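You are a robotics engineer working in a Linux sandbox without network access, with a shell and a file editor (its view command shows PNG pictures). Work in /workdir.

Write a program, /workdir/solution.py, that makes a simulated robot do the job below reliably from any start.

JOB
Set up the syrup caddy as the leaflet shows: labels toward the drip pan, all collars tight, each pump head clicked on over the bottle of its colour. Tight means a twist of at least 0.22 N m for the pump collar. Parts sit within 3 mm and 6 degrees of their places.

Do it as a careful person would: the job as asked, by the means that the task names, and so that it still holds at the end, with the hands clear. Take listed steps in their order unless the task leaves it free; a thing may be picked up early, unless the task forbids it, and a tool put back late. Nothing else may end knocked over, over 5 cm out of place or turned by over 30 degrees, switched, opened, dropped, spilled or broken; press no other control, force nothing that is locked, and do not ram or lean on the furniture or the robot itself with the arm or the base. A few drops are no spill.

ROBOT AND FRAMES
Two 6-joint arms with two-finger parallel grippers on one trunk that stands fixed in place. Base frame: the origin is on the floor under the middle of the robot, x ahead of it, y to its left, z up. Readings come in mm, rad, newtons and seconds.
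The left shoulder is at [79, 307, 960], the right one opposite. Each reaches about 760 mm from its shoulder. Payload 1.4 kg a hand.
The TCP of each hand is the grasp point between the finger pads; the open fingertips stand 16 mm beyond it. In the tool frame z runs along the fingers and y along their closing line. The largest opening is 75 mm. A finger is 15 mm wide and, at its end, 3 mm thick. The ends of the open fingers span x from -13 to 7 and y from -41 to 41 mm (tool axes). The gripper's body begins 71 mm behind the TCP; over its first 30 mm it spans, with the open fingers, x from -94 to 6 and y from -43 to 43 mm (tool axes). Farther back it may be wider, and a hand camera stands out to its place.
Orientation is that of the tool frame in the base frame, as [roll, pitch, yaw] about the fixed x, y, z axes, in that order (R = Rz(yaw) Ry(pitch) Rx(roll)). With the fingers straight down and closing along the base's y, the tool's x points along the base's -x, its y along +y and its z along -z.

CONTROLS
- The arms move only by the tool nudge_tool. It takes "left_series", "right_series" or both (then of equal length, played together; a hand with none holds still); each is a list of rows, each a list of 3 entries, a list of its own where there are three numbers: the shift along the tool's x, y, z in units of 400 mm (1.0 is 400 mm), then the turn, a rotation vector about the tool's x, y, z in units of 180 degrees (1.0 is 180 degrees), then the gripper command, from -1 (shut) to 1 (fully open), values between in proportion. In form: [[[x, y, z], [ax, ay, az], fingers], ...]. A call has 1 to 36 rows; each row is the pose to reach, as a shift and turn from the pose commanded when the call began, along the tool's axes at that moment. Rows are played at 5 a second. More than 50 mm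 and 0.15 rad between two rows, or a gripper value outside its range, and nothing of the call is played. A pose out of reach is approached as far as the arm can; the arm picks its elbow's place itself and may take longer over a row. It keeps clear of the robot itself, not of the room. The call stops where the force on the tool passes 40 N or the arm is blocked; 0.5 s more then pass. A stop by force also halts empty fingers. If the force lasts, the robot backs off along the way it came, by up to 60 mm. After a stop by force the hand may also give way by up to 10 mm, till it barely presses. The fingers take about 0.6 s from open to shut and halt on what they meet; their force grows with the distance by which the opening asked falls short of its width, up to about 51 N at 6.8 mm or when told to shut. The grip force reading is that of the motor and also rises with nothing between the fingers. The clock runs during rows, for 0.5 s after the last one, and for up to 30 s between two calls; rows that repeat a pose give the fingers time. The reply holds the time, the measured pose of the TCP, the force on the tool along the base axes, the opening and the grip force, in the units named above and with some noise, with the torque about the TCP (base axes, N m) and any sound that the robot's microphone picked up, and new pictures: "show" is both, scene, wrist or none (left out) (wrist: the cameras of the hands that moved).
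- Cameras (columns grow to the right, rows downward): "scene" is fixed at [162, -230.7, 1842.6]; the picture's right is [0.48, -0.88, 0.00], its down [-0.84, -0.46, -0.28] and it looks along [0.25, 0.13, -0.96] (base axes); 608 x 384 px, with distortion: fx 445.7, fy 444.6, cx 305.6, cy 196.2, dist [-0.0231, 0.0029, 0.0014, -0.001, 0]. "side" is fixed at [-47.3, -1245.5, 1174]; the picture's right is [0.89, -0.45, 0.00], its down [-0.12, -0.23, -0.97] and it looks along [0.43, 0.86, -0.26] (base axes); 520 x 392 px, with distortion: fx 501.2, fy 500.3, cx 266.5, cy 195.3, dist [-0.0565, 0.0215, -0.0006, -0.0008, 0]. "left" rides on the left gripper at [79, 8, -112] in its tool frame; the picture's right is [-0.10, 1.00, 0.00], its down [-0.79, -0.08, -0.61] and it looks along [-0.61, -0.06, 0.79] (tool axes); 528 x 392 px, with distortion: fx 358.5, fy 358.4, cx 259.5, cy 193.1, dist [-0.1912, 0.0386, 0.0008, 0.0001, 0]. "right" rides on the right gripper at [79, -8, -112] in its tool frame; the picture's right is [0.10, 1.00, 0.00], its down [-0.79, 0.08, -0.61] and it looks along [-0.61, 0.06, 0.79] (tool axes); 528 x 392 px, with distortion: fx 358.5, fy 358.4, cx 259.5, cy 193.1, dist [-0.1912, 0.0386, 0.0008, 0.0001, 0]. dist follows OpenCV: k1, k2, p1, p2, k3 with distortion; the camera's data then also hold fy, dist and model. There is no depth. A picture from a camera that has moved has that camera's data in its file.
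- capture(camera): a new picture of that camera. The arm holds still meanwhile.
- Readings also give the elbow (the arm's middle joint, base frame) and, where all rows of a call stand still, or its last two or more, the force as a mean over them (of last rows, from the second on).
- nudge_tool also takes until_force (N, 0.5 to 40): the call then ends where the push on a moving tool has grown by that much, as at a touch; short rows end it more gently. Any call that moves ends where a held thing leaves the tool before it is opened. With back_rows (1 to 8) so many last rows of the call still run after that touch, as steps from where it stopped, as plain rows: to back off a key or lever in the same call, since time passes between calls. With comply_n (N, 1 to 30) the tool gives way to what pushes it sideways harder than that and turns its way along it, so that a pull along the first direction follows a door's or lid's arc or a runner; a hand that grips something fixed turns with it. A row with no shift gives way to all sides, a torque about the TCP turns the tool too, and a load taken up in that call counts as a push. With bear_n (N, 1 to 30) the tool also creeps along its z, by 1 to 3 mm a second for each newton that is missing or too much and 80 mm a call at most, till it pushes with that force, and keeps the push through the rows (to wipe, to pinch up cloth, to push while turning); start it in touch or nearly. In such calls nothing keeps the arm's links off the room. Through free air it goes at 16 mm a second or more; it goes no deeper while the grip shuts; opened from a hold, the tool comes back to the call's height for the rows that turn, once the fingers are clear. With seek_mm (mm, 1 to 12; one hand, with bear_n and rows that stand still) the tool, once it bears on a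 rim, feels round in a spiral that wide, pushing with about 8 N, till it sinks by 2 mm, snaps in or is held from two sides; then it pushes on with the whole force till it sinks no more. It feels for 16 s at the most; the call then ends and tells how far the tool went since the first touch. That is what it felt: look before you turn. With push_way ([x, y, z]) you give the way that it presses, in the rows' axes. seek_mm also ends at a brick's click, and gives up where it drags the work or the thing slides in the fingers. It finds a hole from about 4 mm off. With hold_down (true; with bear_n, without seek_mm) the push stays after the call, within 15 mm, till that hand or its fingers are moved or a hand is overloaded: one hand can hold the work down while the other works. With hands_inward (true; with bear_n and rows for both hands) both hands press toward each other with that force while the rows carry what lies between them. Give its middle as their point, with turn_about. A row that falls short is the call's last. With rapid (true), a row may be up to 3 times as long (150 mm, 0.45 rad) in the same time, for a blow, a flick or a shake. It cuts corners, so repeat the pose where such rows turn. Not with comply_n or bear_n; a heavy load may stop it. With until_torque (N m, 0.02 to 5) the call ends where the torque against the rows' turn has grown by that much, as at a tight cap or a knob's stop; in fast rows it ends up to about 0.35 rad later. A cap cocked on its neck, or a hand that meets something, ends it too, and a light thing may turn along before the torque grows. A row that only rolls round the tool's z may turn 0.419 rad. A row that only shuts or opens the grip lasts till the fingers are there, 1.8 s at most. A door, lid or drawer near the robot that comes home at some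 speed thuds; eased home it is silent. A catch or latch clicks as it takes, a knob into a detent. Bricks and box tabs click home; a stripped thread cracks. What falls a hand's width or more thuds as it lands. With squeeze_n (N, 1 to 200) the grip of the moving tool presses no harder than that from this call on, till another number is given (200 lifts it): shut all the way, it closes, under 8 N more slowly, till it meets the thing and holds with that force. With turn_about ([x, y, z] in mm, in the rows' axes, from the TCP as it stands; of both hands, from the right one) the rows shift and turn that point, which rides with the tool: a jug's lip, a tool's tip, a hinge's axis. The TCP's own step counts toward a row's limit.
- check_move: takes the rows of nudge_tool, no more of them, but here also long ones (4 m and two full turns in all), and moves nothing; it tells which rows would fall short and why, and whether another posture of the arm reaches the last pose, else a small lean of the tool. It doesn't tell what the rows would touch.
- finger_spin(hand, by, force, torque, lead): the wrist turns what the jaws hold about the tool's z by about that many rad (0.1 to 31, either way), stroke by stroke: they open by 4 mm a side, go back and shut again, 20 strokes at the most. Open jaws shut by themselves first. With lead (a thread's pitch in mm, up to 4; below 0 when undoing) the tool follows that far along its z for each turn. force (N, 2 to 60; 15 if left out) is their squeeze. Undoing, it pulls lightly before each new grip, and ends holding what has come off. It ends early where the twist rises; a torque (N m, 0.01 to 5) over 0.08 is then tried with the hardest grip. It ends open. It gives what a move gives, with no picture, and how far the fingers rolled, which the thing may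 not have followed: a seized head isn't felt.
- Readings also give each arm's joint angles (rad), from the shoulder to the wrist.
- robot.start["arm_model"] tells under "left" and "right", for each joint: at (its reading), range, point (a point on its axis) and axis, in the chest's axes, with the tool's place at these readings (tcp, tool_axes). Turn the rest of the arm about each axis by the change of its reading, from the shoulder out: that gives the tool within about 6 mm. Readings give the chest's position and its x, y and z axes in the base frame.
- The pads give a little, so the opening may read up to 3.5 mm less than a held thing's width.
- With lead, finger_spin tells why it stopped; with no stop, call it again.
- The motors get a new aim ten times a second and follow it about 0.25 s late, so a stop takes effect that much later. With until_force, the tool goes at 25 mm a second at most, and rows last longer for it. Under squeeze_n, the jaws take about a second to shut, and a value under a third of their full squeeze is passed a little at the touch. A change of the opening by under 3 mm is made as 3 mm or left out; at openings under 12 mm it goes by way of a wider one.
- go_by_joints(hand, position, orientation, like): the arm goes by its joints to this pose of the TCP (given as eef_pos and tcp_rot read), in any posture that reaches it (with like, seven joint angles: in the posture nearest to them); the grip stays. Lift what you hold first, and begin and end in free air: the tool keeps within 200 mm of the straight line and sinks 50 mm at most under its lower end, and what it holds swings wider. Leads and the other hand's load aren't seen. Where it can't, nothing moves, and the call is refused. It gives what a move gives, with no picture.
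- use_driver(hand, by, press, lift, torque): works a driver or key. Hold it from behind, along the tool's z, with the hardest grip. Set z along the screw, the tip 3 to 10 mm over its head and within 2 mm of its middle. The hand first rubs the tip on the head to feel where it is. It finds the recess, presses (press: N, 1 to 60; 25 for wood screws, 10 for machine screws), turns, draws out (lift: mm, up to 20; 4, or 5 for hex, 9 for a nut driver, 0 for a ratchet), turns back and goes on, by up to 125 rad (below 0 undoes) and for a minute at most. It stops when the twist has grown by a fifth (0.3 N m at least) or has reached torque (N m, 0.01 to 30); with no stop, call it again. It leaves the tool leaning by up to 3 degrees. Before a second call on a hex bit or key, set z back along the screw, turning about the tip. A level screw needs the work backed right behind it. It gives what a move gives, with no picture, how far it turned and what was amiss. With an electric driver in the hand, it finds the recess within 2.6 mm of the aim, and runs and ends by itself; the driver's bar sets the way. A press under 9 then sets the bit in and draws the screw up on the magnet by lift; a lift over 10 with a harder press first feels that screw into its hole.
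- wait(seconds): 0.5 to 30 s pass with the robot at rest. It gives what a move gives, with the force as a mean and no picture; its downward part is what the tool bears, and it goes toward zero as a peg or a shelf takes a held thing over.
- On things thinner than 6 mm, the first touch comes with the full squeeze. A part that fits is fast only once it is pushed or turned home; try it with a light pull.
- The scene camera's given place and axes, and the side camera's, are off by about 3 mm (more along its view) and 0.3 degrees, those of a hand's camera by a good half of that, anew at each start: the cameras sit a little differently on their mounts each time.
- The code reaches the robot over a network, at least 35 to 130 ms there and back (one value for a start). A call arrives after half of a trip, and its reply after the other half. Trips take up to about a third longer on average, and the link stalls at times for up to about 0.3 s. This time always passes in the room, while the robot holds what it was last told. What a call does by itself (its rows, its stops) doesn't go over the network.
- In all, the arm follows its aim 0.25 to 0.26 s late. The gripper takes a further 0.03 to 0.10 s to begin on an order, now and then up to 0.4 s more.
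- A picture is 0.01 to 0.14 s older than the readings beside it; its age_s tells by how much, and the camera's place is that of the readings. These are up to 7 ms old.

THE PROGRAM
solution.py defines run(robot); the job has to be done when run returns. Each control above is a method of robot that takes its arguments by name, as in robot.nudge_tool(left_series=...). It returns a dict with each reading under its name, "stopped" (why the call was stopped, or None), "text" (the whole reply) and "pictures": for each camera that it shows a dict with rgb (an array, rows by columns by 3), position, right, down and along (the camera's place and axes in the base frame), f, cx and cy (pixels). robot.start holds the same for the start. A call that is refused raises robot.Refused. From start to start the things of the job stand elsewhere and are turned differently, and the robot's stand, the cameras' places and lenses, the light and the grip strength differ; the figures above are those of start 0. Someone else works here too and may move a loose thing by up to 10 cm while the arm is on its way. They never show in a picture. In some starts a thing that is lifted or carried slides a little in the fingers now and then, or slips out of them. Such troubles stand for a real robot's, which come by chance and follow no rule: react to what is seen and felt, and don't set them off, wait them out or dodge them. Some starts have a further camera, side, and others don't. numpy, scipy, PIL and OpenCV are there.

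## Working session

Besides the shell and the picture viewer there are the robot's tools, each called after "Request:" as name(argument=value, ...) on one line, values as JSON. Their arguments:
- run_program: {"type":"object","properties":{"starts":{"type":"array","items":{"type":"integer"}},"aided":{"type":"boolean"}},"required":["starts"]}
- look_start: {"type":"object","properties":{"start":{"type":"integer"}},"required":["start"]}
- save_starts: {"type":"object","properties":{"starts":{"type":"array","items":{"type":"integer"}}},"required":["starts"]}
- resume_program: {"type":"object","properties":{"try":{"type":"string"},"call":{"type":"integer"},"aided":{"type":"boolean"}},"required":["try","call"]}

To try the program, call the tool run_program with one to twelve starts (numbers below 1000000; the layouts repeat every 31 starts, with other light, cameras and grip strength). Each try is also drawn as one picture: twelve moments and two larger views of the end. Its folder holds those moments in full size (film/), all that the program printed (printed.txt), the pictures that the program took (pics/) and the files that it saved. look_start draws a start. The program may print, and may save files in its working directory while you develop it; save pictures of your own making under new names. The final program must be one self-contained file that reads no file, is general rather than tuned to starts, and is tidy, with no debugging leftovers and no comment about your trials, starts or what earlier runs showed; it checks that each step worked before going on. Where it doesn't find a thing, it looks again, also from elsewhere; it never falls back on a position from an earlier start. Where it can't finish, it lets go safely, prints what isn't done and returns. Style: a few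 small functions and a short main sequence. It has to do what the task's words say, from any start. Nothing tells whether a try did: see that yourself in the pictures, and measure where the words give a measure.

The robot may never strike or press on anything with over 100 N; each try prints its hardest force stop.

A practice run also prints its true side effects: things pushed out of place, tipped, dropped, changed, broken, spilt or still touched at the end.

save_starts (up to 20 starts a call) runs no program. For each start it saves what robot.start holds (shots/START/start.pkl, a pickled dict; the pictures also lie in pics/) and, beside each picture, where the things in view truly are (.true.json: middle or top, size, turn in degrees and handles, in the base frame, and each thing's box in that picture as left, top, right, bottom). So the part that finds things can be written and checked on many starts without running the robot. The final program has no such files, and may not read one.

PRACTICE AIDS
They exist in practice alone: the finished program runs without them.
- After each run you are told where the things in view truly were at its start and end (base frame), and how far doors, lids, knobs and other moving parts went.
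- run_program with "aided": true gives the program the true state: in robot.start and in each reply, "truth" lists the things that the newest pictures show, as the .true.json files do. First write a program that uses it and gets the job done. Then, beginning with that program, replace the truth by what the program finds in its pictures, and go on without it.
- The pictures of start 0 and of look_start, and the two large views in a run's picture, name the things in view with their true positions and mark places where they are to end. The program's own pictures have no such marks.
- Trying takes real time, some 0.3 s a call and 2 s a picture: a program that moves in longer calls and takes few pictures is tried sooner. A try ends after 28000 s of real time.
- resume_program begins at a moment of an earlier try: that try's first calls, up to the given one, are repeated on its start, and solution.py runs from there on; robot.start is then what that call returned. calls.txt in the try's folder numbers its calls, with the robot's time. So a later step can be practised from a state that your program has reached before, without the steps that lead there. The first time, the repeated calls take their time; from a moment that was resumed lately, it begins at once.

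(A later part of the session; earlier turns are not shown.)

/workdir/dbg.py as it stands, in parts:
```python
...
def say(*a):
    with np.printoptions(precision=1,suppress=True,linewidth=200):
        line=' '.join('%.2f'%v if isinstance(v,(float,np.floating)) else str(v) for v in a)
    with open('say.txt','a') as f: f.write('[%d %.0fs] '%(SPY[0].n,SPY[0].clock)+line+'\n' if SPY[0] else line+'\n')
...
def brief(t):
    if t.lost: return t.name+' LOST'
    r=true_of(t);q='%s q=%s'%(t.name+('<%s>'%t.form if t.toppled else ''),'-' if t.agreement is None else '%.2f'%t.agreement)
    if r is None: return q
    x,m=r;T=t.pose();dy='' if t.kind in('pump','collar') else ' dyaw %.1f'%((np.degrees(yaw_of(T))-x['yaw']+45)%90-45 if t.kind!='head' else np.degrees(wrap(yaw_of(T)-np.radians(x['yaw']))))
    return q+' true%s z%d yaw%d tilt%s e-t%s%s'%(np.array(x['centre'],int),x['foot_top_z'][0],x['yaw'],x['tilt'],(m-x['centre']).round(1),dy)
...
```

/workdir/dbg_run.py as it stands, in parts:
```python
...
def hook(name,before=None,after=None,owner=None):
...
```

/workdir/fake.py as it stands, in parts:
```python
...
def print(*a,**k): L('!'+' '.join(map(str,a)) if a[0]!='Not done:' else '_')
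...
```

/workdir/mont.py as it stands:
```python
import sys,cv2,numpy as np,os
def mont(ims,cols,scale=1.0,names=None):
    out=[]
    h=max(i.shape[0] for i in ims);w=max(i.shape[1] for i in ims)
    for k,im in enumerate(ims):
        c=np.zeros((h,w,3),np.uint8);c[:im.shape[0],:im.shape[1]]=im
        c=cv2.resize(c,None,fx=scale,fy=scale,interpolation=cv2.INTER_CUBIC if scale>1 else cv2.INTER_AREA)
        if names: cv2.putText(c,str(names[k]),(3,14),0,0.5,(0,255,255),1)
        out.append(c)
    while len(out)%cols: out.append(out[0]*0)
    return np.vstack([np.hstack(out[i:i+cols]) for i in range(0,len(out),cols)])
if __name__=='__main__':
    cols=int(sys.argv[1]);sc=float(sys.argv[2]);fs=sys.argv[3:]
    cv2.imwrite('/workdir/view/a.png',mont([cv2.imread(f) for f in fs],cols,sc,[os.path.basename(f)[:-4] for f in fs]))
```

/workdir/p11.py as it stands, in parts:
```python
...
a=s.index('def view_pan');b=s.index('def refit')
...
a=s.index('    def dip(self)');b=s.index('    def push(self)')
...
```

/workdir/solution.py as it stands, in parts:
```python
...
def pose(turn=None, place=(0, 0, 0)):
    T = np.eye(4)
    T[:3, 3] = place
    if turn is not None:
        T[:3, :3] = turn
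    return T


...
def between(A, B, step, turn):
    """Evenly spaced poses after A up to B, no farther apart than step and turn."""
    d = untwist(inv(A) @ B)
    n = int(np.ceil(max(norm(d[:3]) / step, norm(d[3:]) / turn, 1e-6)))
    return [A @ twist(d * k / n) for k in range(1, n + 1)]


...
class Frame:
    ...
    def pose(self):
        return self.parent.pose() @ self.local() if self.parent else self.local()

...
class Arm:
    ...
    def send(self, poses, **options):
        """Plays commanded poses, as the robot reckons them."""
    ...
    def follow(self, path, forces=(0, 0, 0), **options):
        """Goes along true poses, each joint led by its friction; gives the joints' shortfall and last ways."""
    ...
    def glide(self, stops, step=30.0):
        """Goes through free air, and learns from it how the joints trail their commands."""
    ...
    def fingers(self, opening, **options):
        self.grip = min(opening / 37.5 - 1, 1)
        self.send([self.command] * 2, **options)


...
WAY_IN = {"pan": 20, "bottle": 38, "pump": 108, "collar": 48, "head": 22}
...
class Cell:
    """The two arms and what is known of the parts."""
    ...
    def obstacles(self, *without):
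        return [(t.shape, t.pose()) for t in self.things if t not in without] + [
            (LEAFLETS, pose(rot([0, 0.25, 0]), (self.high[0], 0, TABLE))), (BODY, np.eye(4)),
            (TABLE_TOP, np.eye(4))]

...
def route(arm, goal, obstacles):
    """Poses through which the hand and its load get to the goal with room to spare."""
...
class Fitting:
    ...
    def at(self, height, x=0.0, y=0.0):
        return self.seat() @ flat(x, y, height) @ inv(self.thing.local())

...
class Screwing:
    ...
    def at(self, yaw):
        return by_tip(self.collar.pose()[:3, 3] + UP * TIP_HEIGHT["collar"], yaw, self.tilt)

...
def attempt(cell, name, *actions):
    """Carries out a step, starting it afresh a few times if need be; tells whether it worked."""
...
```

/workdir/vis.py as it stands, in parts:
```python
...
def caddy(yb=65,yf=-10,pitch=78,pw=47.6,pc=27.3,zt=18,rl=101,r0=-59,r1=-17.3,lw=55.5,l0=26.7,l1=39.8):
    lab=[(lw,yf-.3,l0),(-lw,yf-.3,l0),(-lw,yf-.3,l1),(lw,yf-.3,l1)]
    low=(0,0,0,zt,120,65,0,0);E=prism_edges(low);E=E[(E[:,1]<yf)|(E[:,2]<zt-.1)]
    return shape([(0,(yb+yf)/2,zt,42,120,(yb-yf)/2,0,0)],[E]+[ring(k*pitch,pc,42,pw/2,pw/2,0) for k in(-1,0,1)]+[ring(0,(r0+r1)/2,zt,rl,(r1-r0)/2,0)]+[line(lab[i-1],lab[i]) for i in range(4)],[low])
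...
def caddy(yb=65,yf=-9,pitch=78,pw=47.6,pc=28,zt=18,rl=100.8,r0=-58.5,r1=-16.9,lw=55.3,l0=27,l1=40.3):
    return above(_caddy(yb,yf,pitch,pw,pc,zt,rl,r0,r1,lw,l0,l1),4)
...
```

```bash
cd /workdir && cat > e_fall.py <<'EOF'

S=int(os.getcwd().split('start')[-1]) if 'start' in os.getcwd() else 0
RNG=np.random.default_rng(S);ARMED=[False]
class Round(Exception): pass
def fall(f):
    if f.thing.kind=='pan' and ARMED[0]:
        ARMED[0]=False;arm=f.arm
        stops=route(arm,f.at(WAY_IN['pan']+4),f.cell.obstacles(arm.held));path=[arm.pose()]
        for T in stops: path+=between(path[-1],T,10,0.06)
        k=max(1,int(RNG.uniform(0.15,1.0)*len(path)))
        arm.glide(path[1:k+1],25)
        say('FALL at',k,'of',len(path),arm.held.pose()[:3,3],'rel caddy',(inv(f.cell.caddy.pose())@arm.held.pose())[:3,3])
        arm.grip=min((arm.opening+8)/37.5-1,1);arm.send([arm.command]*5)
        if k+2<len(path): arm.follow([path[k+1],path[k+2]])
        arm.fingers(0)
        say('  after fall w',arm.opening)
        raise Round()
hook('carry_out',fall,None,Fitting)
hook('fit_aslant',None,lambda r,pic,p,*a:say('  aslant',brief(p),'est tilt',np.degrees(np.arccos(min(p.pose()[2,2],1)))))
hook('leave_here',lambda c,a:say('LEAVE',a.held.name,a.held.pose()[:3,3]),lambda r,c,a:say('  left'))
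def real_run(robot):
    cell=Cell(robot)
    attempt(cell,'find',survey)
    for k in range(4):
        ARMED[0]=k<3
        try: ok=attempt(cell,'round %d'%k,free_hands,find_lost,put_pan)
        except Round:
            print('drop',k+1);continue
        print('round',k,'seated' if ok else 'FAILED');break
    attempt(cell,'retire',free_hands,Cell.retire)
EOF
cat src/*.py dbg.py dbg_run.py e_fall.py > solution.py && python3 -m py_compile solution.py
```

```text
(no output)
```

Request:
run_program(starts=[43,45,47,49,51,53,55,62])

```text
start 43: the program ran to its end; ended at 138 s after 65 calls; force stops 0; side effects: none; picture: runs/048_start43/film.png
truly, at the start (base frame, mm): syrup caddy middle [546.0, -84.0, 761.0], turned -85.0 degrees; yellow syrup bottle middle [560.0, 290.0, 803.0], turned 76.0 degrees; syrup pump middle [468.0, -314.0, 819.0], turned -85.0 degrees; red syrup bottle middle [391.0, 278.0, 803.0], turned -165.0 degrees; syrup pump middle [528.0, -309.0, 819.0], turned -85.0 degrees; blue syrup bottle middle [523.0, 101.0, 803.0], turned -125.0 degrees; syrup pump middle [587.0, -304.0, 819.0], turned -85.0 degrees; steel drip pan middle [349.0, -183.0, 749.0], turned 109.0 degrees; pump collar middle [454.0, 180.0, 748.0], turned -120.0 degrees; yellow pump head middle [329.0, 159.0, 752.0], turned -174.0 degrees; pump collar middle [310.0, 79.0, 748.0], turned 17.0 degrees; red pump head middle [403.0, -30.0, 752.0], turned -112.0 degrees; pump collar middle [412.0, 51.0, 748.0], turned 169.0 degrees; blue pump head middle [469.0, 338.0, 752.0], turned -56.0 degrees; pump rack middle [528.0, -309.0, 796.0], turned 5.0 degrees
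truly, at the end (base frame, mm): syrup caddy middle [546.0, -84.0, 761.0], turned -85.0 degrees; yellow syrup bottle middle [560.0, 290.0, 803.0], turned 76.0 degrees; syrup pump middle [468.0, -314.0, 819.0], turned -85.0 degrees; red syrup bottle middle [391.0, 278.0, 803.0], turned -165.0 degrees; syrup pump middle [528.0, -309.0, 819.0], turned -85.0 degrees; blue syrup bottle middle [523.0, 101.0, 803.0], turned -125.0 degrees; syrup pump middle [587.0, -304.0, 819.0], turned -85.0 degrees; steel drip pan middle [457.0, -110.0, 749.0], turned 95.0 degrees; pump collar middle [454.0, 180.0, 748.0], turned -120.0 degrees; yellow pump head middle [329.0, 159.0, 752.0], turned -174.0 degrees; pump collar middle [310.0, 79.0, 748.0], turned 17.0 degrees; red pump head middle [390.0, -31.0, 752.0], turned -120.0 degrees; pump collar middle [412.0, 51.0, 748.0], turned 169.0 degrees; blue pump head middle [469.0, 338.0, 752.0], turned -56.0 degrees; white welcome box right lid wing middle [394.0, 512.0, 741.0], turned to 0.0 degrees (shut 90.0, open 0.0); white welcome box right back ear middle [385.0, 626.0, 741.0], turned to 0.0 degrees (shut 90.0, open 0.0)
truly, parts that move: white welcome box right lid wing turns from 90 (shut) to 0 (open) degrees: 0 at the start, 0 to 0 on the way, 0 at the end; white welcome box right back ear turns from 90 (shut) to 0 (open) degrees: 0 at the start, 0 to 0 on the way, 0 at the end; white welcome box lid flap turns from 90 (shut) to 0 (open) degrees: 0 at the start, 0 to 0 on the way, 0 at the end
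drop 1
drop 2
Trouble in the step 'round 2': there is no way to reach the pan or its place
Trouble in the step 'round 2': there is no way to reach the pan or its place
Trouble in the step 'round 2': there is no way to reach the pan or its place
Trouble in the step 'round 2': there is no way to reach the pan or its place
Trouble in the step 'round 2': there is no way to reach the pan or its place
round 2 FAILED

start 45: the program ran to its end; ended at 205 s after 104 calls; force stops 0; side effects: none; picture: runs/048_start45/film.png
truly, at the start (base frame, mm): syrup caddy middle [588.0, -128.0, 761.0], turned -77.0 degrees; yellow syrup bottle middle [669.0, 61.0, 803.0], turned 91.0 degrees; syrup pump middle [435.0, -331.0, 819.0], turned -91.0 degrees; red syrup bottle middle [495.0, 129.0, 803.0], turned 104.0 degrees; syrup pump middle [495.0, -331.0, 819.0], turned -91.0 degrees; blue syrup bottle middle [395.0, 229.0, 803.0], turned -60.0 degrees; syrup pump middle [555.0, -332.0, 819.0], turned -91.0 degrees; steel drip pan middle [419.0, -70.0, 749.0], turned -91.0 degrees; pump collar middle [364.0, 81.0, 748.0], turned 116.0 degrees; yellow pump head middle [378.0, 322.0, 752.0], turned 103.0 degrees; pump collar middle [550.0, 200.0, 748.0], turned 166.0 degrees; red pump head middle [583.0, 125.0, 752.0], turned -40.0 degrees; pump collar middle [348.0, -28.0, 748.0], turned -152.0 degrees; blue pump head middle [481.0, 278.0, 752.0], turned 144.0 degrees; white welcome box right lid wing middle [444.0, 462.0, 741.0], turned to 0.0 degrees (shut 90.0, open 0.0); white welcome box right back ear middle [435.0, 576.0, 741.0], turned to 0.0 degrees (shut 90.0, open 0.0)
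truly, at the end (base frame, mm): syrup caddy middle [522.0, -135.0, 761.0], turned -80.0 degrees; yellow syrup bottle middle [669.0, 61.0, 803.0], turned 91.0 degrees; syrup pump middle [435.0, -331.0, 819.0], turned -91.0 degrees; red syrup bottle middle [495.0, 129.0, 803.0], turned 104.0 degrees; syrup pump middle [495.0, -331.0, 819.0], turned -91.0 degrees; blue syrup bottle middle [395.0, 229.0, 803.0], turned -60.0 degrees; syrup pump middle [555.0, -332.0, 819.0], turned -91.0 degrees; steel drip pan middle [409.0, -164.0, 760.0], turned -83.0 degrees; pump collar middle [364.0, 81.0, 748.0], turned 116.0 degrees; yellow pump head middle [378.0, 322.0, 752.0], turned 103.0 degrees; pump collar middle [550.0, 200.0, 748.0], turned 166.0 degrees; red pump head middle [583.0, 125.0, 752.0], turned -40.0 degrees; pump collar middle [348.0, -28.0, 748.0], turned -152.0 degrees; blue pump head middle [481.0, 278.0, 752.0], turned 144.0 degrees; white welcome box right lid wing middle [444.0, 462.0, 741.0], turned to 0.0 degrees (shut 90.0, open 0.0); white welcome box right back ear middle [435.0, 576.0, 741.0], turned to 0.0 degrees (shut 90.0, open 0.0)
truly, parts that move: white welcome box right lid wing turns from 90 (shut) to 0 (open) degrees: 0 at the start, 0 to 0 on the way, 0 at the end; white welcome box right back ear turns from 90 (shut) to 0 (open) degrees: 0 at the start, 0 to 0 on the way, 0 at the end; white welcome box lid flap turns from 90 (shut) to 0 (open) degrees: 0 at the start, 0 to 0 on the way, 0 at the end
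drop 1
Trouble in the step 'round 1': the pan does not show where it was
Trouble in the step 'round 1': the pan does not show where it was
Trouble in the step 'round 1': the pan does not show where it was
Trouble in the step 'round 1': the pan does not show where it was
Trouble in the step 'round 1': the pan does not show where it was
round 1 FAILED

start 47: the program ran to its end; ended at 154 s after 76 calls; force stops 0; side effects: none; picture: runs/048_start47/film.png
truly, at the start (base frame, mm): syrup caddy middle [547.0, -265.0, 761.0], turned -83.0 degrees; yellow syrup bottle middle [569.0, -43.0, 803.0], turned -104.0 degrees; syrup pump middle [468.0, -467.0, 819.0], turned -91.0 degrees; red syrup bottle middle [495.0, 157.0, 803.0], turned 89.0 degrees; syrup pump middle [528.0, -468.0, 819.0], turned -91.0 degrees; blue syrup bottle middle [492.0, -50.0, 803.0], turned 38.0 degrees; syrup pump middle [588.0, -470.0, 819.0], turned -91.0 degrees; steel drip pan middle [382.0, -158.0, 749.0], turned -71.0 degrees; pump collar middle [339.0, 221.0, 748.0], turned -31.0 degrees; yellow pump head middle [608.0, 58.0, 752.0], turned -3.0 degrees; pump collar middle [398.0, 7.0, 748.0], turned 110.0 degrees; red pump head middle [344.0, 99.0, 752.0], turned -94.0 degrees; pump collar middle [415.0, 199.0, 748.0], turned 157.0 degrees; blue pump head middle [455.0, 34.0, 752.0], turned -178.0 degrees; white welcome box right back ear middle [385.0, 476.0, 741.0], turned to 0.0 degrees (shut 90.0, open 0.0); white welcome box right lid wing middle [394.0, 362.0, 741.0], turned to 0.0 degrees (shut 90.0, open 0.0)
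truly, at the end (base frame, mm): syrup caddy middle [547.0, -265.0, 761.0], turned -83.0 degrees; yellow syrup bottle middle [569.0, -43.0, 803.0], turned -104.0 degrees; syrup pump middle [468.0, -467.0, 819.0], turned -91.0 degrees; red syrup bottle middle [495.0, 157.0, 803.0], turned 89.0 degrees; syrup pump middle [528.0, -468.0, 819.0], turned -91.0 degrees; blue syrup bottle middle [492.0, -50.0, 803.0], turned 38.0 degrees; syrup pump middle [588.0, -470.0, 819.0], turned -91.0 degrees; steel drip pan middle [509.0, -269.0, 761.0], turned 97.0 degrees; pump collar middle [339.0, 221.0, 748.0], turned -31.0 degrees; yellow pump head middle [608.0, 58.0, 752.0], turned -3.0 degrees; pump collar middle [398.0, 7.0, 748.0], turned 110.0 degrees; red pump head middle [344.0, 99.0, 752.0], turned -94.0 degrees; pump collar middle [415.0, 199.0, 748.0], turned 157.0 degrees; blue pump head middle [455.0, 34.0, 752.0], turned -178.0 degrees; white welcome box right back ear middle [385.0, 476.0, 741.0], turned to 0.0 degrees (shut 90.0, open 0.0); white welcome box right side middle [385.0, 592.0, 741.0], turned to 0.0 degrees (shut 90.0, open 0.0)
truly, parts that move: white welcome box right back ear turns from 90 (shut) to 0 (open) degrees: 0 at the start, 0 to 0 on the way, 0 at the end; white welcome box right lid wing turns from 90 (shut) to 0 (open) degrees: 0 at the start, 0 to 0 on the way, 0 at the end; white welcome box right side turns from 90 (shut) to 0 (open) degrees: 0 at the start, 0 to 0 on the way, 0 at the end; white welcome box lid flap turns from 90 (shut) to 0 (open) degrees: 0 at the start, 0 to 0 on the way, 0 at the end
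drop 1
drop 2
drop 3
round 3 seated

start 49: the program ran to its end; ended at 186 s after 94 calls; force stops 0; side effects: none; picture: runs/048_start49/film.png
truly, at the start (base frame, mm): syrup caddy middle [555.0, -109.0, 761.0], turned -91.0 degrees; yellow syrup bottle middle [527.0, 102.0, 803.0], turned -83.0 degrees; syrup pump middle [373.0, -313.0, 819.0], turned -78.0 degrees; red syrup bottle middle [367.0, 369.0, 803.0], turned 80.0 degrees; syrup pump middle [432.0, -301.0, 819.0], turned -78.0 degrees; blue syrup bottle middle [532.0, 197.0, 803.0], turned 33.0 degrees; syrup pump middle [491.0, -289.0, 819.0], turned -78.0 degrees; steel drip pan middle [379.0, -131.0, 749.0], turned -138.0 degrees; pump collar middle [491.0, 344.0, 748.0], turned 178.0 degrees; yellow pump head middle [351.0, 35.0, 752.0], turned -27.0 degrees; pump collar middle [520.0, 288.0, 748.0], turned -12.0 degrees; red pump head middle [383.0, 161.0, 752.0], turned -118.0 degrees; pump collar middle [460.0, 150.0, 748.0], turned 8.0 degrees; blue pump head middle [350.0, 251.0, 752.0], turned 63.0 degrees; pump rack middle [432.0, -301.0, 796.0], turned 12.0 degrees; white welcome box lid flap middle [495.0, 409.0, 741.0], turned to 0.0 degrees (shut 90.0, open 0.0)
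truly, at the end (base frame, mm): syrup caddy middle [555.0, -109.0, 761.0], turned -91.0 degrees; yellow syrup bottle middle [527.0, 102.0, 803.0], turned -83.0 degrees; syrup pump middle [373.0, -313.0, 819.0], turned -78.0 degrees; red syrup bottle middle [367.0, 369.0, 803.0], turned 80.0 degrees; syrup pump middle [432.0, -301.0, 819.0], turned -78.0 degrees; blue syrup bottle middle [532.0, 197.0, 803.0], turned 33.0 degrees; syrup pump middle [491.0, -289.0, 819.0], turned -78.0 degrees; steel drip pan middle [463.0, -111.0, 749.0], turned -89.0 degrees; pump collar middle [491.0, 344.0, 748.0], turned 178.0 degrees; yellow pump head middle [351.0, 35.0, 752.0], turned -27.0 degrees; pump collar middle [520.0, 288.0, 748.0], turned -12.0 degrees; red pump head middle [383.0, 161.0, 752.0], turned -118.0 degrees; pump collar middle [460.0, 150.0, 748.0], turned 8.0 degrees; blue pump head middle [350.0, 251.0, 752.0], turned 63.0 degrees; white welcome box right lid wing middle [394.0, 512.0, 741.0], turned to 0.0 degrees (shut 90.0, open 0.0); white welcome box right back ear middle [385.0, 626.0, 741.0], turned to 0.0 degrees (shut 90.0, open 0.0)
truly, parts that move: white welcome box lid flap turns from 90 (shut) to 0 (open) degrees: 0 at the start, 0 to 0 on the way, 0 at the end; white welcome box right lid wing turns from 90 (shut) to 0 (open) degrees: 0 at the start, 0 to 0 on the way, 0 at the end; white welcome box right back ear turns from 90 (shut) to 0 (open) degrees: 0 at the start, 0 to 0 on the way, 0 at the end
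drop 1
drop 2
drop 3
Trouble in the step 'round 3': there is no way to reach the pan or its place
Trouble in the step 'round 3': there is no way to reach the pan or its place
Trouble in the step 'round 3': there is no way to reach the pan or its place
Trouble in the step 'round 3': there is no way to reach the pan or its place
Trouble in the step 'round 3': there is no way to reach the pan or its place
round 3 FAILED

start 51: the program ran to its end; ended at 138 s after 74 calls; force stops 0; side effects: none; picture: runs/048_start51/film.png
truly, at the start (base frame, mm): syrup caddy middle [623.0, -13.0, 761.0], turned -92.0 degrees; yellow syrup bottle middle [478.0, 100.0, 803.0], turned 117.0 degrees; syrup pump middle [446.0, -252.0, 819.0], turned -97.0 degrees; red syrup bottle middle [545.0, 271.0, 803.0], turned 75.0 degrees; syrup pump middle [506.0, -260.0, 819.0], turned -97.0 degrees; blue syrup bottle middle [626.0, 217.0, 803.0], turned 16.0 degrees; syrup pump middle [565.0, -267.0, 819.0], turned -97.0 degrees; steel drip pan middle [424.0, -63.0, 749.0], turned -95.0 degrees; pump collar middle [374.0, 374.0, 748.0], turned -65.0 degrees; yellow pump head middle [656.0, 347.0, 752.0], turned 148.0 degrees; pump collar middle [365.0, 118.0, 748.0], turned -166.0 degrees; red pump head middle [477.0, 187.0, 752.0], turned 55.0 degrees; pump collar middle [399.0, 228.0, 748.0], turned 68.0 degrees; blue pump head middle [503.0, 353.0, 752.0], turned -111.0 degrees; white welcome box right lid wing middle [445.0, 562.0, 741.0], turned to 0.0 degrees (shut 90.0, open 0.0); pump rack middle [506.0, -260.0, 796.0], turned -7.0 degrees
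truly, at the end (base frame, mm): syrup caddy middle [565.0, -64.0, 761.0], turned -91.0 degrees; yellow syrup bottle middle [478.0, 100.0, 803.0], turned 117.0 degrees; syrup pump middle [446.0, -252.0, 819.0], turned -97.0 degrees; red syrup bottle middle [545.0, 271.0, 803.0], turned 75.0 degrees; syrup pump middle [506.0, -260.0, 819.0], turned -97.0 degrees; blue syrup bottle middle [626.0, 217.0, 803.0], turned 16.0 degrees; syrup pump middle [565.0, -267.0, 819.0], turned -97.0 degrees; steel drip pan middle [532.0, -66.0, 768.0], turned -89.0 degrees; pump collar middle [374.0, 374.0, 748.0], turned -65.0 degrees; yellow pump head middle [656.0, 347.0, 752.0], turned 148.0 degrees; pump collar middle [365.0, 118.0, 748.0], turned -166.0 degrees; red pump head middle [477.0, 187.0, 752.0], turned 55.0 degrees; pump collar middle [399.0, 228.0, 748.0], turned 68.0 degrees; blue pump head middle [503.0, 353.0, 752.0], turned -111.0 degrees; white welcome box right lid wing middle [445.0, 562.0, 741.0], turned to 0.0 degrees (shut 90.0, open 0.0); white welcome box right back ear middle [435.0, 676.0, 741.0], turned to 0.0 degrees (shut 90.0, open 0.0)
truly, parts that move: white welcome box right lid wing turns from 90 (shut) to 0 (open) degrees: 0 at the start, 0 to 0 on the way, 0 at the end; white welcome box right back ear turns from 90 (shut) to 0 (open) degrees: 0 at the start, 0 to 0 on the way, 0 at the end; white welcome box lid flap turns from 90 (shut) to 0 (open) degrees: 0 at the start, 0 to 0 on the way, 0 at the end
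drop 1
Trouble in the step 'round 1': the pan does not lie in its recess
drop 2
Trouble in the step 'round 2': there is no way to reach the pan or its place
Trouble in the step 'round 2': there is no way to reach the pan or its place
Trouble in the step 'round 2': there is no way to reach the pan or its place
Trouble in the step 'round 2': there is no way to reach the pan or its place
Trouble in the step 'round 2': there is no way to reach the pan or its place
round 2 FAILED

start 53: the program ran to its end; ended at 214 s after 102 calls; force stops 0; side effects: none; picture: runs/048_start53/film.png
truly, at the start (base frame, mm): syrup caddy middle [561.0, -66.0, 761.0], turned -92.0 degrees; yellow syrup bottle middle [417.0, 189.0, 803.0], turned -9.0 degrees; syrup pump middle [412.0, -277.0, 819.0], turned -86.0 degrees; red syrup bottle middle [551.0, 347.0, 803.0], turned -169.0 degrees; syrup pump middle [472.0, -272.0, 819.0], turned -86.0 degrees; blue syrup bottle middle [546.0, 161.0, 803.0], turned -118.0 degrees; syrup pump middle [532.0, -268.0, 819.0], turned -86.0 degrees; steel drip pan middle [447.0, 8.0, 749.0], turned -86.0 degrees; pump collar middle [423.0, 435.0, 748.0], turned 75.0 degrees; yellow pump head middle [371.0, -78.0, 752.0], turned -124.0 degrees; pump collar middle [463.0, 366.0, 748.0], turned 26.0 degrees; red pump head middle [515.0, 266.0, 752.0], turned -113.0 degrees; pump collar middle [362.0, 127.0, 748.0], turned 81.0 degrees; blue pump head middle [385.0, 266.0, 752.0], turned 175.0 degrees; pump rack middle [472.0, -272.0, 796.0], turned 4.0 degrees; white welcome box right lid wing middle [445.0, 562.0, 741.0], turned to 0.0 degrees (shut 90.0, open 0.0)
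truly, at the end (base frame, mm): syrup caddy middle [561.0, -66.0, 761.0], turned -92.0 degrees; yellow syrup bottle middle [417.0, 189.0, 803.0], turned -9.0 degrees; syrup pump middle [412.0, -277.0, 819.0], turned -86.0 degrees; red syrup bottle middle [551.0, 347.0, 803.0], turned -169.0 degrees; syrup pump middle [472.0, -272.0, 819.0], turned -86.0 degrees; blue syrup bottle middle [546.0, 161.0, 803.0], turned -118.0 degrees; syrup pump middle [532.0, -268.0, 819.0], turned -86.0 degrees; steel drip pan middle [468.0, -36.0, 749.0], turned -93.0 degrees; pump collar middle [423.0, 435.0, 748.0], turned 75.0 degrees; yellow pump head middle [371.0, -78.0, 752.0], turned -124.0 degrees; pump collar middle [463.0, 366.0, 748.0], turned 26.0 degrees; red pump head middle [515.0, 266.0, 752.0], turned -113.0 degrees; pump collar middle [362.0, 127.0, 748.0], turned 81.0 degrees; blue pump head middle [385.0, 266.0, 752.0], turned 175.0 degrees; white welcome box right lid wing middle [445.0, 562.0, 741.0], turned to 0.0 degrees (shut 90.0, open 0.0); white welcome box right back ear middle [435.0, 676.0, 741.0], turned to 0.0 degrees (shut 90.0, open 0.0)
truly, parts that move: white welcome box right lid wing turns from 90 (shut) to 0 (open) degrees: 0 at the start, 0 to 0 on the way, 0 at the end; white welcome box right back ear turns from 90 (shut) to 0 (open) degrees: 0 at the start, 0 to 0 on the way, 0 at the end; white welcome box lid flap turns from 90 (shut) to 0 (open) degrees: 0 at the start, 0 to 0 on the way, 0 at the end
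drop 1
drop 2
Trouble in the step 'round 2': the pan does not show where it was
drop 3
Trouble in the step 'round 3': there is no way to reach the pan or its place
Trouble in the step 'round 3': there is no way to reach the pan or its place
Trouble in the step 'round 3': there is no way to reach the pan or its place
Trouble in the step 'round 3': there is no way to reach the pan or its place
Trouble in the step 'round 3': there is no way to reach the pan or its place
round 3 FAILED

start 55: the program ran to its end; ended at 75 s after 33 calls; force stops 0; side effects: none; picture: runs/048_start55/film.png
truly, at the start (base frame, mm): syrup caddy middle [482.0, -229.0, 761.0], turned -94.0 degrees; yellow syrup bottle middle [373.0, 154.0, 803.0], turned 101.0 degrees; syrup pump middle [374.0, -438.0, 819.0], turned -93.0 degrees; red syrup bottle middle [481.0, 169.0, 803.0], turned 63.0 degrees; syrup pump middle [434.0, -441.0, 819.0], turned -93.0 degrees; blue syrup bottle middle [484.0, 33.0, 803.0], turned -15.0 degrees; syrup pump middle [494.0, -444.0, 819.0], turned -93.0 degrees; steel drip pan middle [269.0, -278.0, 749.0], turned -90.0 degrees; pump collar middle [516.0, -60.0, 748.0], turned -132.0 degrees; yellow pump head middle [353.0, 42.0, 752.0], turned 98.0 degrees; pump collar middle [361.0, -38.0, 748.0], turned 2.0 degrees; red pump head middle [357.0, -130.0, 752.0], turned 112.0 degrees; pump collar middle [441.0, -40.0, 748.0], turned 53.0 degrees; blue pump head middle [292.0, 102.0, 752.0], turned 95.0 degrees; white welcome box right lid wing middle [344.0, 362.0, 741.0], turned to 0.0 degrees (shut 90.0, open 0.0); white welcome box right back ear middle [335.0, 476.0, 741.0], turned to 0.0 degrees (shut 90.0, open 0.0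)
truly, at the end (base frame, mm): syrup caddy middle [482.0, -229.0, 761.0], turned -94.0 degrees; yellow syrup bottle middle [373.0, 154.0, 803.0], turned 101.0 degrees; syrup pump middle [374.0, -438.0, 819.0], turned -93.0 degrees; red syrup bottle middle [481.0, 169.0, 803.0], turned 63.0 degrees; syrup pump middle [434.0, -441.0, 819.0], turned -93.0 degrees; blue syrup bottle middle [484.0, 33.0, 803.0], turned -15.0 degrees; syrup pump middle [494.0, -444.0, 819.0], turned -93.0 degrees; steel drip pan middle [424.0, -235.0, 768.0], turned -94.0 degrees; pump collar middle [516.0, -60.0, 748.0], turned -132.0 degrees; yellow pump head middle [353.0, 42.0, 752.0], turned 98.0 degrees; pump collar middle [361.0, -38.0, 748.0], turned 2.0 degrees; red pump head middle [357.0, -130.0, 752.0], turned 112.0 degrees; pump collar middle [441.0, -40.0, 748.0], turned 53.0 degrees; blue pump head middle [292.0, 102.0, 752.0], turned 95.0 degrees; white welcome box right back ear middle [335.0, 476.0, 741.0], turned to 0.0 degrees (shut 90.0, open 0.0); pump rack middle [434.0, -441.0, 796.0], turned -3.0 degrees
truly, parts that move: white welcome box right lid wing turns from 90 (shut) to 0 (open) degrees: 0 at the start, 0 to 0 on the way, 0 at the end; white welcome box right back ear turns from 90 (shut) to 0 (open) degrees: 0 at the start, 0 to 0 on the way, 0 at the end; white welcome box right side turns from 90 (shut) to 0 (open) degrees: 0 at the start, 0 to 0 on the way, 0 at the end; white welcome box lid flap turns from 90 (shut) to 0 (open) degrees: 0 at the start, 0 to 0 on the way, 0 at the end
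drop 1
Trouble in the step 'round 1': there is no way to reach the pan or its place
Trouble in the step 'round 1': there is no way to reach the pan or its place
Trouble in the step 'round 1': there is no way to reach the pan or its place
Trouble in the step 'round 1': there is no way to reach the pan or its place
Trouble in the step 'round 1': there is no way to reach the pan or its place
round 1 FAILED

start 62: the program ran to its end; ended at 160 s after 85 calls; force stops 0; side effects: none; picture: runs/048_start62/film.png
truly, at the start (base frame, mm): syrup caddy middle [529.0, -218.0, 761.0], turned -92.0 degrees; yellow syrup bottle middle [502.0, -42.0, 803.0], turned 173.0 degrees; syrup pump middle [479.0, -461.0, 819.0], turned -79.0 degrees; red syrup bottle middle [548.0, 140.0, 803.0], turned 167.0 degrees; syrup pump middle [538.0, -449.0, 819.0], turned -79.0 degrees; blue syrup bottle middle [589.0, 34.0, 803.0], turned 38.0 degrees; syrup pump middle [597.0, -438.0, 819.0], turned -79.0 degrees; steel drip pan middle [333.0, -394.0, 749.0], turned 99.0 degrees; pump collar middle [404.0, 84.0, 748.0], turned -157.0 degrees; yellow pump head middle [475.0, 151.0, 752.0], turned -18.0 degrees; pump collar middle [370.0, -253.0, 748.0], turned 165.0 degrees; red pump head middle [435.0, -38.0, 752.0], turned -11.0 degrees; pump collar middle [408.0, -181.0, 748.0], turned -61.0 degrees; blue pump head middle [367.0, 3.0, 752.0], turned -20.0 degrees; white welcome box right back ear middle [385.0, 476.0, 741.0], turned to 0.0 degrees (shut 90.0, open 0.0); white welcome box right lid wing middle [394.0, 362.0, 741.0], turned to 0.0 degrees (shut 90.0, open 0.0)
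truly, at the end (base frame, mm): syrup caddy middle [529.0, -218.0, 761.0], turned -92.0 degrees; yellow syrup bottle middle [502.0, -42.0, 803.0], turned 173.0 degrees; syrup pump middle [479.0, -461.0, 819.0], turned -79.0 degrees; red syrup bottle middle [548.0, 140.0, 803.0], turned 167.0 degrees; syrup pump middle [538.0, -449.0, 819.0], turned -79.0 degrees; blue syrup bottle middle [589.0, 34.0, 803.0], turned 38.0 degrees; syrup pump middle [597.0, -438.0, 819.0], turned -79.0 degrees; steel drip pan middle [492.0, -216.0, 761.0], turned -93.0 degrees; pump collar middle [404.0, 84.0, 748.0], turned -157.0 degrees; yellow pump head middle [475.0, 151.0, 752.0], turned -18.0 degrees; pump collar middle [368.0, -252.0, 748.0], turned 166.0 degrees; red pump head middle [435.0, -38.0, 752.0], turned -11.0 degrees; pump collar middle [408.0, -181.0, 748.0], turned -61.0 degrees; blue pump head middle [367.0, 3.0, 752.0], turned -20.0 degrees; white welcome box right back ear middle [385.0, 476.0, 741.0], turned to 0.0 degrees (shut 90.0, open 0.0); white welcome box right side middle [385.0, 592.0, 741.0], turned to 0.0 degrees (shut 90.0, open 0.0)
truly, parts that move: white welcome box right back ear turns from 90 (shut) to 0 (open) degrees: 0 at the start, 0 to 0 on the way, 0 at the end; white welcome box right lid wing turns from 90 (shut) to 0 (open) degrees: 0 at the start, 0 to 0 on the way, 0 at the end; white welcome box right side turns from 90 (shut) to 0 (open) degrees: 0 at the start, 0 to 0 on the way, 0 at the end; white welcome box lid flap turns from 90 (shut) to 0 (open) degrees: 0 at the start, 0 to 0 on the way, 0 at the end
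drop 1
drop 2
drop 3
round 3 seated
```

```bash
cd /workdir; for s in 43 45 49 51 53 55; do echo == $s; grep -E "FALL|aslant|XX|find pan" runs/048_start$s/say.txt | cut -c1-220 | head -24; done; for s in 43 45 49 51 53 55; do ls runs/048_start$s/o/*.jpg | tail -2 | head -1; done
```

```text
== 43
[21 48s] FALL at 16 of 23 [ 452.7 -111.6  793. ] rel caddy [ 18.7 -91.1  53.2]
[30 65s]   find pan None [(1.35, 447, -98), (1.33, 447, -102)] was None None
[33 72s]   aslant pan q=0.79 est tilt 0.65
[43 91s] FALL at 2 of 11 [ 450.4 -111.3  769.6] rel caddy [ 19.3 -93.   29.9]
[52 108s]   find pan None [(1.41, 452, -110), (1.4, 452, -110)] was None None
[55 114s]   aslant pan q=0.78 est tilt 0.58
[55 114s] XX there is no way to reach the pan or its place
[57 118s]   aslant pan q=0.77 est tilt 0.60
[57 118s] XX there is no way to reach the pan or its place
[59 123s]   aslant pan q=0.80 est tilt 0.57
[59 123s] XX there is no way to reach the pan or its place
[61 127s]   aslant pan q=0.76 est tilt 0.61
[61 127s] XX there is no way to reach the pan or its place
[63 132s]   aslant pan q=0.77 est tilt 0.57
[63 132s] XX there is no way to reach the pan or its place
== 45
[55 103s] FALL at 11 of 18 [ 456.5 -148.5  806.2] rel caddy [  7.2 -83.9  66.2]
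[67 124s]   find pan None [(0.55, 419, -159), (0.54, 418, -160)] was None None
[69 128s]   find pan None [(0.27, 437, -149), (0.27, 436, -149)] was None None
[71 131s]   find pan None [(0.76, 420, -158), (0.43, 427, -174)] was None None
[73 134s]   aslant pan q=0.35 est tilt 7.15
[73 134s] XX the pan does not show where it was
[76 142s]   find pan None [(0.56, 419, -159), (0.56, 418, -159)] was None None
[78 147s]   find pan None [(0.78, 419, -158), (0.77, 420, -158)] was None None
[80 149s]   aslant pan q=0.35 est tilt 5.58
[80 149s] XX the pan does not show where it was
[83 158s]   find pan None [(0.56, 418, -159), (0.55, 418, -160)] was None None
[85 162s]   find pan None [(0.79, 419, -158), (0.79, 419, -158)] was None None
[87 165s]   aslant pan q=0.34 est tilt 7.69
[87 165s] XX the pan does not show where it was
[90 173s]   find pan None [(0.56, 418, -159), (0.56, 418, -156)] was None None
[92 178s]   find pan None [(0.79, 420, -158), (0.79, 419, -158)] was None None
[94 181s]   aslant pan q=0.34 est tilt 7.26
[94 181s] XX the pan does not show where it was
[97 189s]   find pan None [(0.56, 418, -159), (0.56, 418, -156)] was None None
[99 194s]   find pan None [(0.79, 419, -158), (0.79, 419, -158)] was None None
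[101 196s]   aslant pan q=0.35 est tilt 6.35
[101 196s] XX the pan does not show where it was
== 49
[21 44s] FALL at 9 of 21 [ 416.9 -123.5  796.5] rel caddy [  18.  -137.9   56.5]
[30 62s]   find pan None [(1.3, 418, -123), (1.28, 418, -124)] was None None
[33 68s]   aslant pan q=0.80 est tilt 0.34
[43 87s] FALL at 11 of 17 [ 472.8 -115.1  788.8] rel caddy [  8.7 -81.6  48.8]
[57 110s]   find pan None [(1.12, 453, -109), (1.12, 453, -109)] was None None
[59 114s]   aslant pan q=0.75 est tilt 0.08
[68 133s] FALL at 6 of 13 [ 466.9 -109.4  796.3] rel caddy [  2.8 -87.8  56.2]
[82 156s]   find pan None [(1.21, 463, -108), (1.18, 463, -105)] was None None
[84 160s]   aslant pan q=0.76 est tilt 0.17
[84 160s] XX there is no way to reach the pan or its place
[86 164s]   aslant pan q=0.76 est tilt 0.25
[86 164s] XX there is no way to reach the pan or its place
[88 170s]   aslant pan q=0.77 est tilt 0.24
[88 170s] XX there is no way to reach the pan or its place
[90 174s]   aslant pan q=0.77 est tilt 0.26
[90 174s] XX there is no way to reach the pan or its place
[92 179s]   aslant pan q=0.77 est tilt 0.26
[92 179s] XX there is no way to reach the pan or its place
== 51
[41 78s] FALL at 16 of 17 [524.1 -61.1 778.6] rel caddy [ -0.7 -37.5  38.4]
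[52 96s] XX the pan does not lie in its recess
[63 114s] FALL at 1 of 2 [526.4 -63.1 777.6] rel caddy [  1.  -35.   37.4]
[72 130s] XX there is no way to reach the pan or its place
[72 130s] XX there is no way to reach the pan or its place
[72 130s] XX there is no way to reach the pan or its place
[72 130s] XX there is no way to reach the pan or its place
[72 130s] XX there is no way to reach the pan or its place
== 53
[22 45s] FALL at 2 of 16 [438.1 -11.  763.8] rel caddy [ -54.  -124.7   23.5]
[31 62s]   find pan None [(1.39, 433, -11), (1.01, 436, 43)] was None None
[33 68s]   aslant pan q=0.76 est tilt 2.15
[45 94s] FALL at 9 of 13 [496.9 -54.1 777. ] rel caddy [-13.2 -64.7  36.9]
[59 116s]   find pan None [(0.63, 476, -57), (0.41, 716, 51)] was None None
[61 121s]   find pan None [(1.06, 482, -41), (1.01, 482, -52)] was None None
[63 123s]   aslant pan q=0.86 est tilt 38.74
[66 130s] XX the pan does not show where it was
[69 140s]   find pan None [(1.41, 440, -15), (0.98, 440, 40)] was None None
[71 145s]   aslant pan q=0.75 est tilt 2.52
[80 167s] FALL at 6 of 14 [465.4 -39.5 774.7] rel caddy [-26.3 -97.6  34.6]
[89 184s]   find pan None [(1.03, 469, -40), (0.47, 476, 43)] was None None
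[92 190s]   aslant pan q=0.79 est tilt 1.63
[92 190s] XX there is no way to reach the pan or its place
[94 195s]   aslant pan q=0.82 est tilt 0.47
[94 195s] XX there is no way to reach the pan or its place
[96 200s]   aslant pan q=0.78 est tilt 0.14
[96 200s] XX there is no way to reach the pan or its place
[98 204s]   aslant pan q=0.77 est tilt 0.55
[98 204s] XX there is no way to reach the pan or its place
[100 208s]   aslant pan q=0.78 est tilt 0.39
[100 208s] XX there is no way to reach the pan or its place
== 55
[21 48s] FALL at 19 of 23 [ 418.5 -234.9  790.8] rel caddy [  8.9 -59.9  50.8]
[31 66s] XX there is no way to reach the pan or its place
[31 66s] XX there is no way to reach the pan or its place
[31 66s] XX there is no way to reach the pan or its place
[31 66s] XX there is no way to reach the pan or its place
[31 66s] XX there is no way to reach the pan or its place
runs/048_start43/o/0061.jpg
runs/048_start45/o/0099.jpg
runs/048_start49/o/0090.jpg
runs/048_start51/o/0057.jpg
runs/048_start53/o/0098.jpg
runs/048_start55/o/0017.jpg
```

```bash
cd /workdir && ls runs/048_start55/o runs/048_start51/o | tr '\n' ' '; python3 mont.py 3 0.5 runs/048_start43/o/0063.jpg runs/048_start45/o/0101.jpg runs/048_start49/o/0092.jpg runs/048_start51/o/0072.jpg runs/048_start53/o/0063.jpg runs/048_start55/o/0031.jpg; cat src/20_shapes.py | sed -n 75,146p
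```

```text
runs/048_start51/o: 0000.cell 0003.jpg 0003.pkl 0005.jpg 0005.pkl 0007.jpg 0007.pkl 0010.jpg 0010.pkl 0012.cell 0012.jpg 0012.pkl 0015.jpg 0015.pkl 0017.jpg 0017.pkl 0029.jpg 0029.pkl 0032.jpg 0032.pkl 0035.jpg 0035.pkl 0037.jpg 0037.pkl 0043.cell 0050.jpg 0050.pkl 0052.jpg 0052.pkl 0055.jpg 0055.pkl 0057.jpg 0057.pkl 0065.cell 0072.cell 0072.jpg 0072.pkl  runs/048_start55/o: 0000.cell 0003.jpg 0003.pkl 0005.jpg 0005.pkl 0007.jpg 0007.pkl 0010.jpg 0010.pkl 0012.cell 0012.jpg 0012.pkl 0015.jpg 0015.pkl 0017.jpg 0017.pkl 0024.cell 0031.cell 0031.jpg 0031.pkl             nearest = np.minimum(nearest, d)
        return nearest

    def hides(self, points, eye):
        ways = unit(eye - points)
        along = ((self.middle - points) * ways).sum(1)
        near = norm(points + ways * np.maximum(along, 0)[:, None] - self.middle, axis=1) < self.radius
        first = np.maximum(along - self.radius, 0)[near, None]
        steps = first + np.linspace(0, 1, 40) ** 1.6 * (along[near, None] + self.radius - first)
        near[near] = self.distance(points[near, None] + ways[near, None] * steps[..., None]).min(1) < -0.4
        return near

    def outline(self, eye, every):
        """Places and directions of the edges and silhouettes that the eye sees."""
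        E = self.edges[::every]
        across = unit(np.cross(E[:, 3:6], E[:, :3] - eye))
        round_ = E[:, 6] > 0
        E, across = np.vstack([E, E[round_]]), np.vstack([across, -across[round_]])
        points = E[:, :3] + across * E[:, 6:]
        real = (E[:, 6] == 0) | (self.distance(points + 0.5 * across) > 0.48)
        real[real] = ~self.hides(points[real], eye)
        return points[real], E[real, 3:6]


class Toppled(Shape):
    def __init__(self, upright, tip, spin):
        """A shape spun about its axis and tipped over; rest is the pose that the upright shape then has."""
        T = pose(rot([0, tip, 0])) @ flat(yaw=spin)
        self.rest = T = shifted(T, -np.r_[carry(T, upright.middle)[:2], carry(T, np.vstack(upright.hulls))[:, 2].min()])
        self.edges, self.hulls = moved(T, upright.edges), [carry(T, hull) for hull in upright.hulls]
        self.upright, self.middle, self.radius = upright, carry(T, upright.middle), upright.radius

    def distance(self, points):
        return self.upright.distance(carry(inv(self.rest), points))


def bottle_shape(half, corner):
    return Shape([box(0, 0, 1.2, 106.3, half, half, corner, corner), rod(106.3, 109.5, 15), rod(118, 126.1, 13)],
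                 [ring(0, 0, 126.1, 8.2, 8.2, 8.2), line((0, 0, 110), (0, 0, 118), 12.3)], [rod(109, 119, 12.3)])


POCKETS = {"yellow": (-78, 28, 12), "red": (0, 28, 12), "blue": (78, 28, 12)}
RECESS, BAR_PITCH = (0, -38, 12), 11
SHAPES = {
    "caddy": Shape([box(0, 28, 19, 42, 120, 37), box(0, 0, 0, 19, 120, 65)],
                   [ring(x, y, 42, 24, 24) for x, y, _ in POCKETS.values()]
                   + [ring(0, -38, 19, 101.5, 20.6), panel(-9.2, 55, 26.9, 40.2)],
                   [box(0, 28, 0, 42, 120, 37)], lambda x, y, z: (z > 4) & ((y < -8.9) | (abs(z - 19) > 0.1))),
    "pan": Shape([box(0, 0, 0, 18, 100.2, 20, 6)],
                 [line((x + d, -16, 17.7), (x + d, 16, 17.7)) for x in range(-88, 89, BAR_PITCH) for d in (-1.6, 1.6)],
                 keep=lambda x, y, z: z > 1),
    "bottle": bottle_shape(22.6, 3.5),
    "squeezed bottle": bottle_shape(22.0, 3.9),
    "rack": Shape([box(0, 0, 92, 112, 95, 20), box(0, 0, 0, 8, 95, 35)] + [box(x, 0, 8, 92, 5, 20) for x in (-90, 90)],
                  keep=lambda x, y, z: (z > 2) & ((abs(x) < 94.9) | (abs(z - 92) > 0.1))),
    "pump": Shape([rod(0, 70, 2.6), rod(72, 100, 7.5), rod(100, 102.5, 12.1), rod(102.5, 122.3, 7), rod(122.3, 134, 4)],
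                  keep=lambda x, y, z: (z < 67) | (z > 71)),
    "collar": Shape([rod(0, 15.5, 17.55)], [ring(0, 0, 15.5, 7.5, 7.5, 7.5), ring(0, 0, 0, 14, 14, 14)]),
    "head": Shape([rod(0, 15, 11.4), rod(17, 25, 13.4, 1.7)],
                  [line((0, -15, 20), (0, -35, 19.5), 3.5), line((0, -37.3, 18), (0, -40.3, 12.5), 3.5),
                   ring(0, 0, 0, 4.3, 4.3, 4.3)],
                  [rod(14, 18, 11.4), box(0, -25, 16.7, 22.9, 3.1, 14, 3.1, 3.1), box(0, -39, 12, 20, 2, 2, 2)],
                  lambda x, y, z: (y < -14) | (z < 14) | (z > 18.8)),
}
TOPPLED = {"lying bottle": ("bottle", 90, 0), "lying pump": ("pump", 84, 0),
           "collar on edge": ("collar", 90, 0), "upturned collar": ("collar", 180, 0),
           "head on its left": ("head", 83, 14), "head on its right": ("head", 83, 166),
           "upturned head": ("head", 180, 0)}
SHAPES |= {form: Toppled(SHAPES[kind], tip * DEG, spin * DEG) for form, (kind, tip, spin) in TOPPLED.items()}
FORMS = {kind: [kind] + [form for form in TOPPLED if TOPPLED[form][0] == kind] for kind in SHAPES}
```

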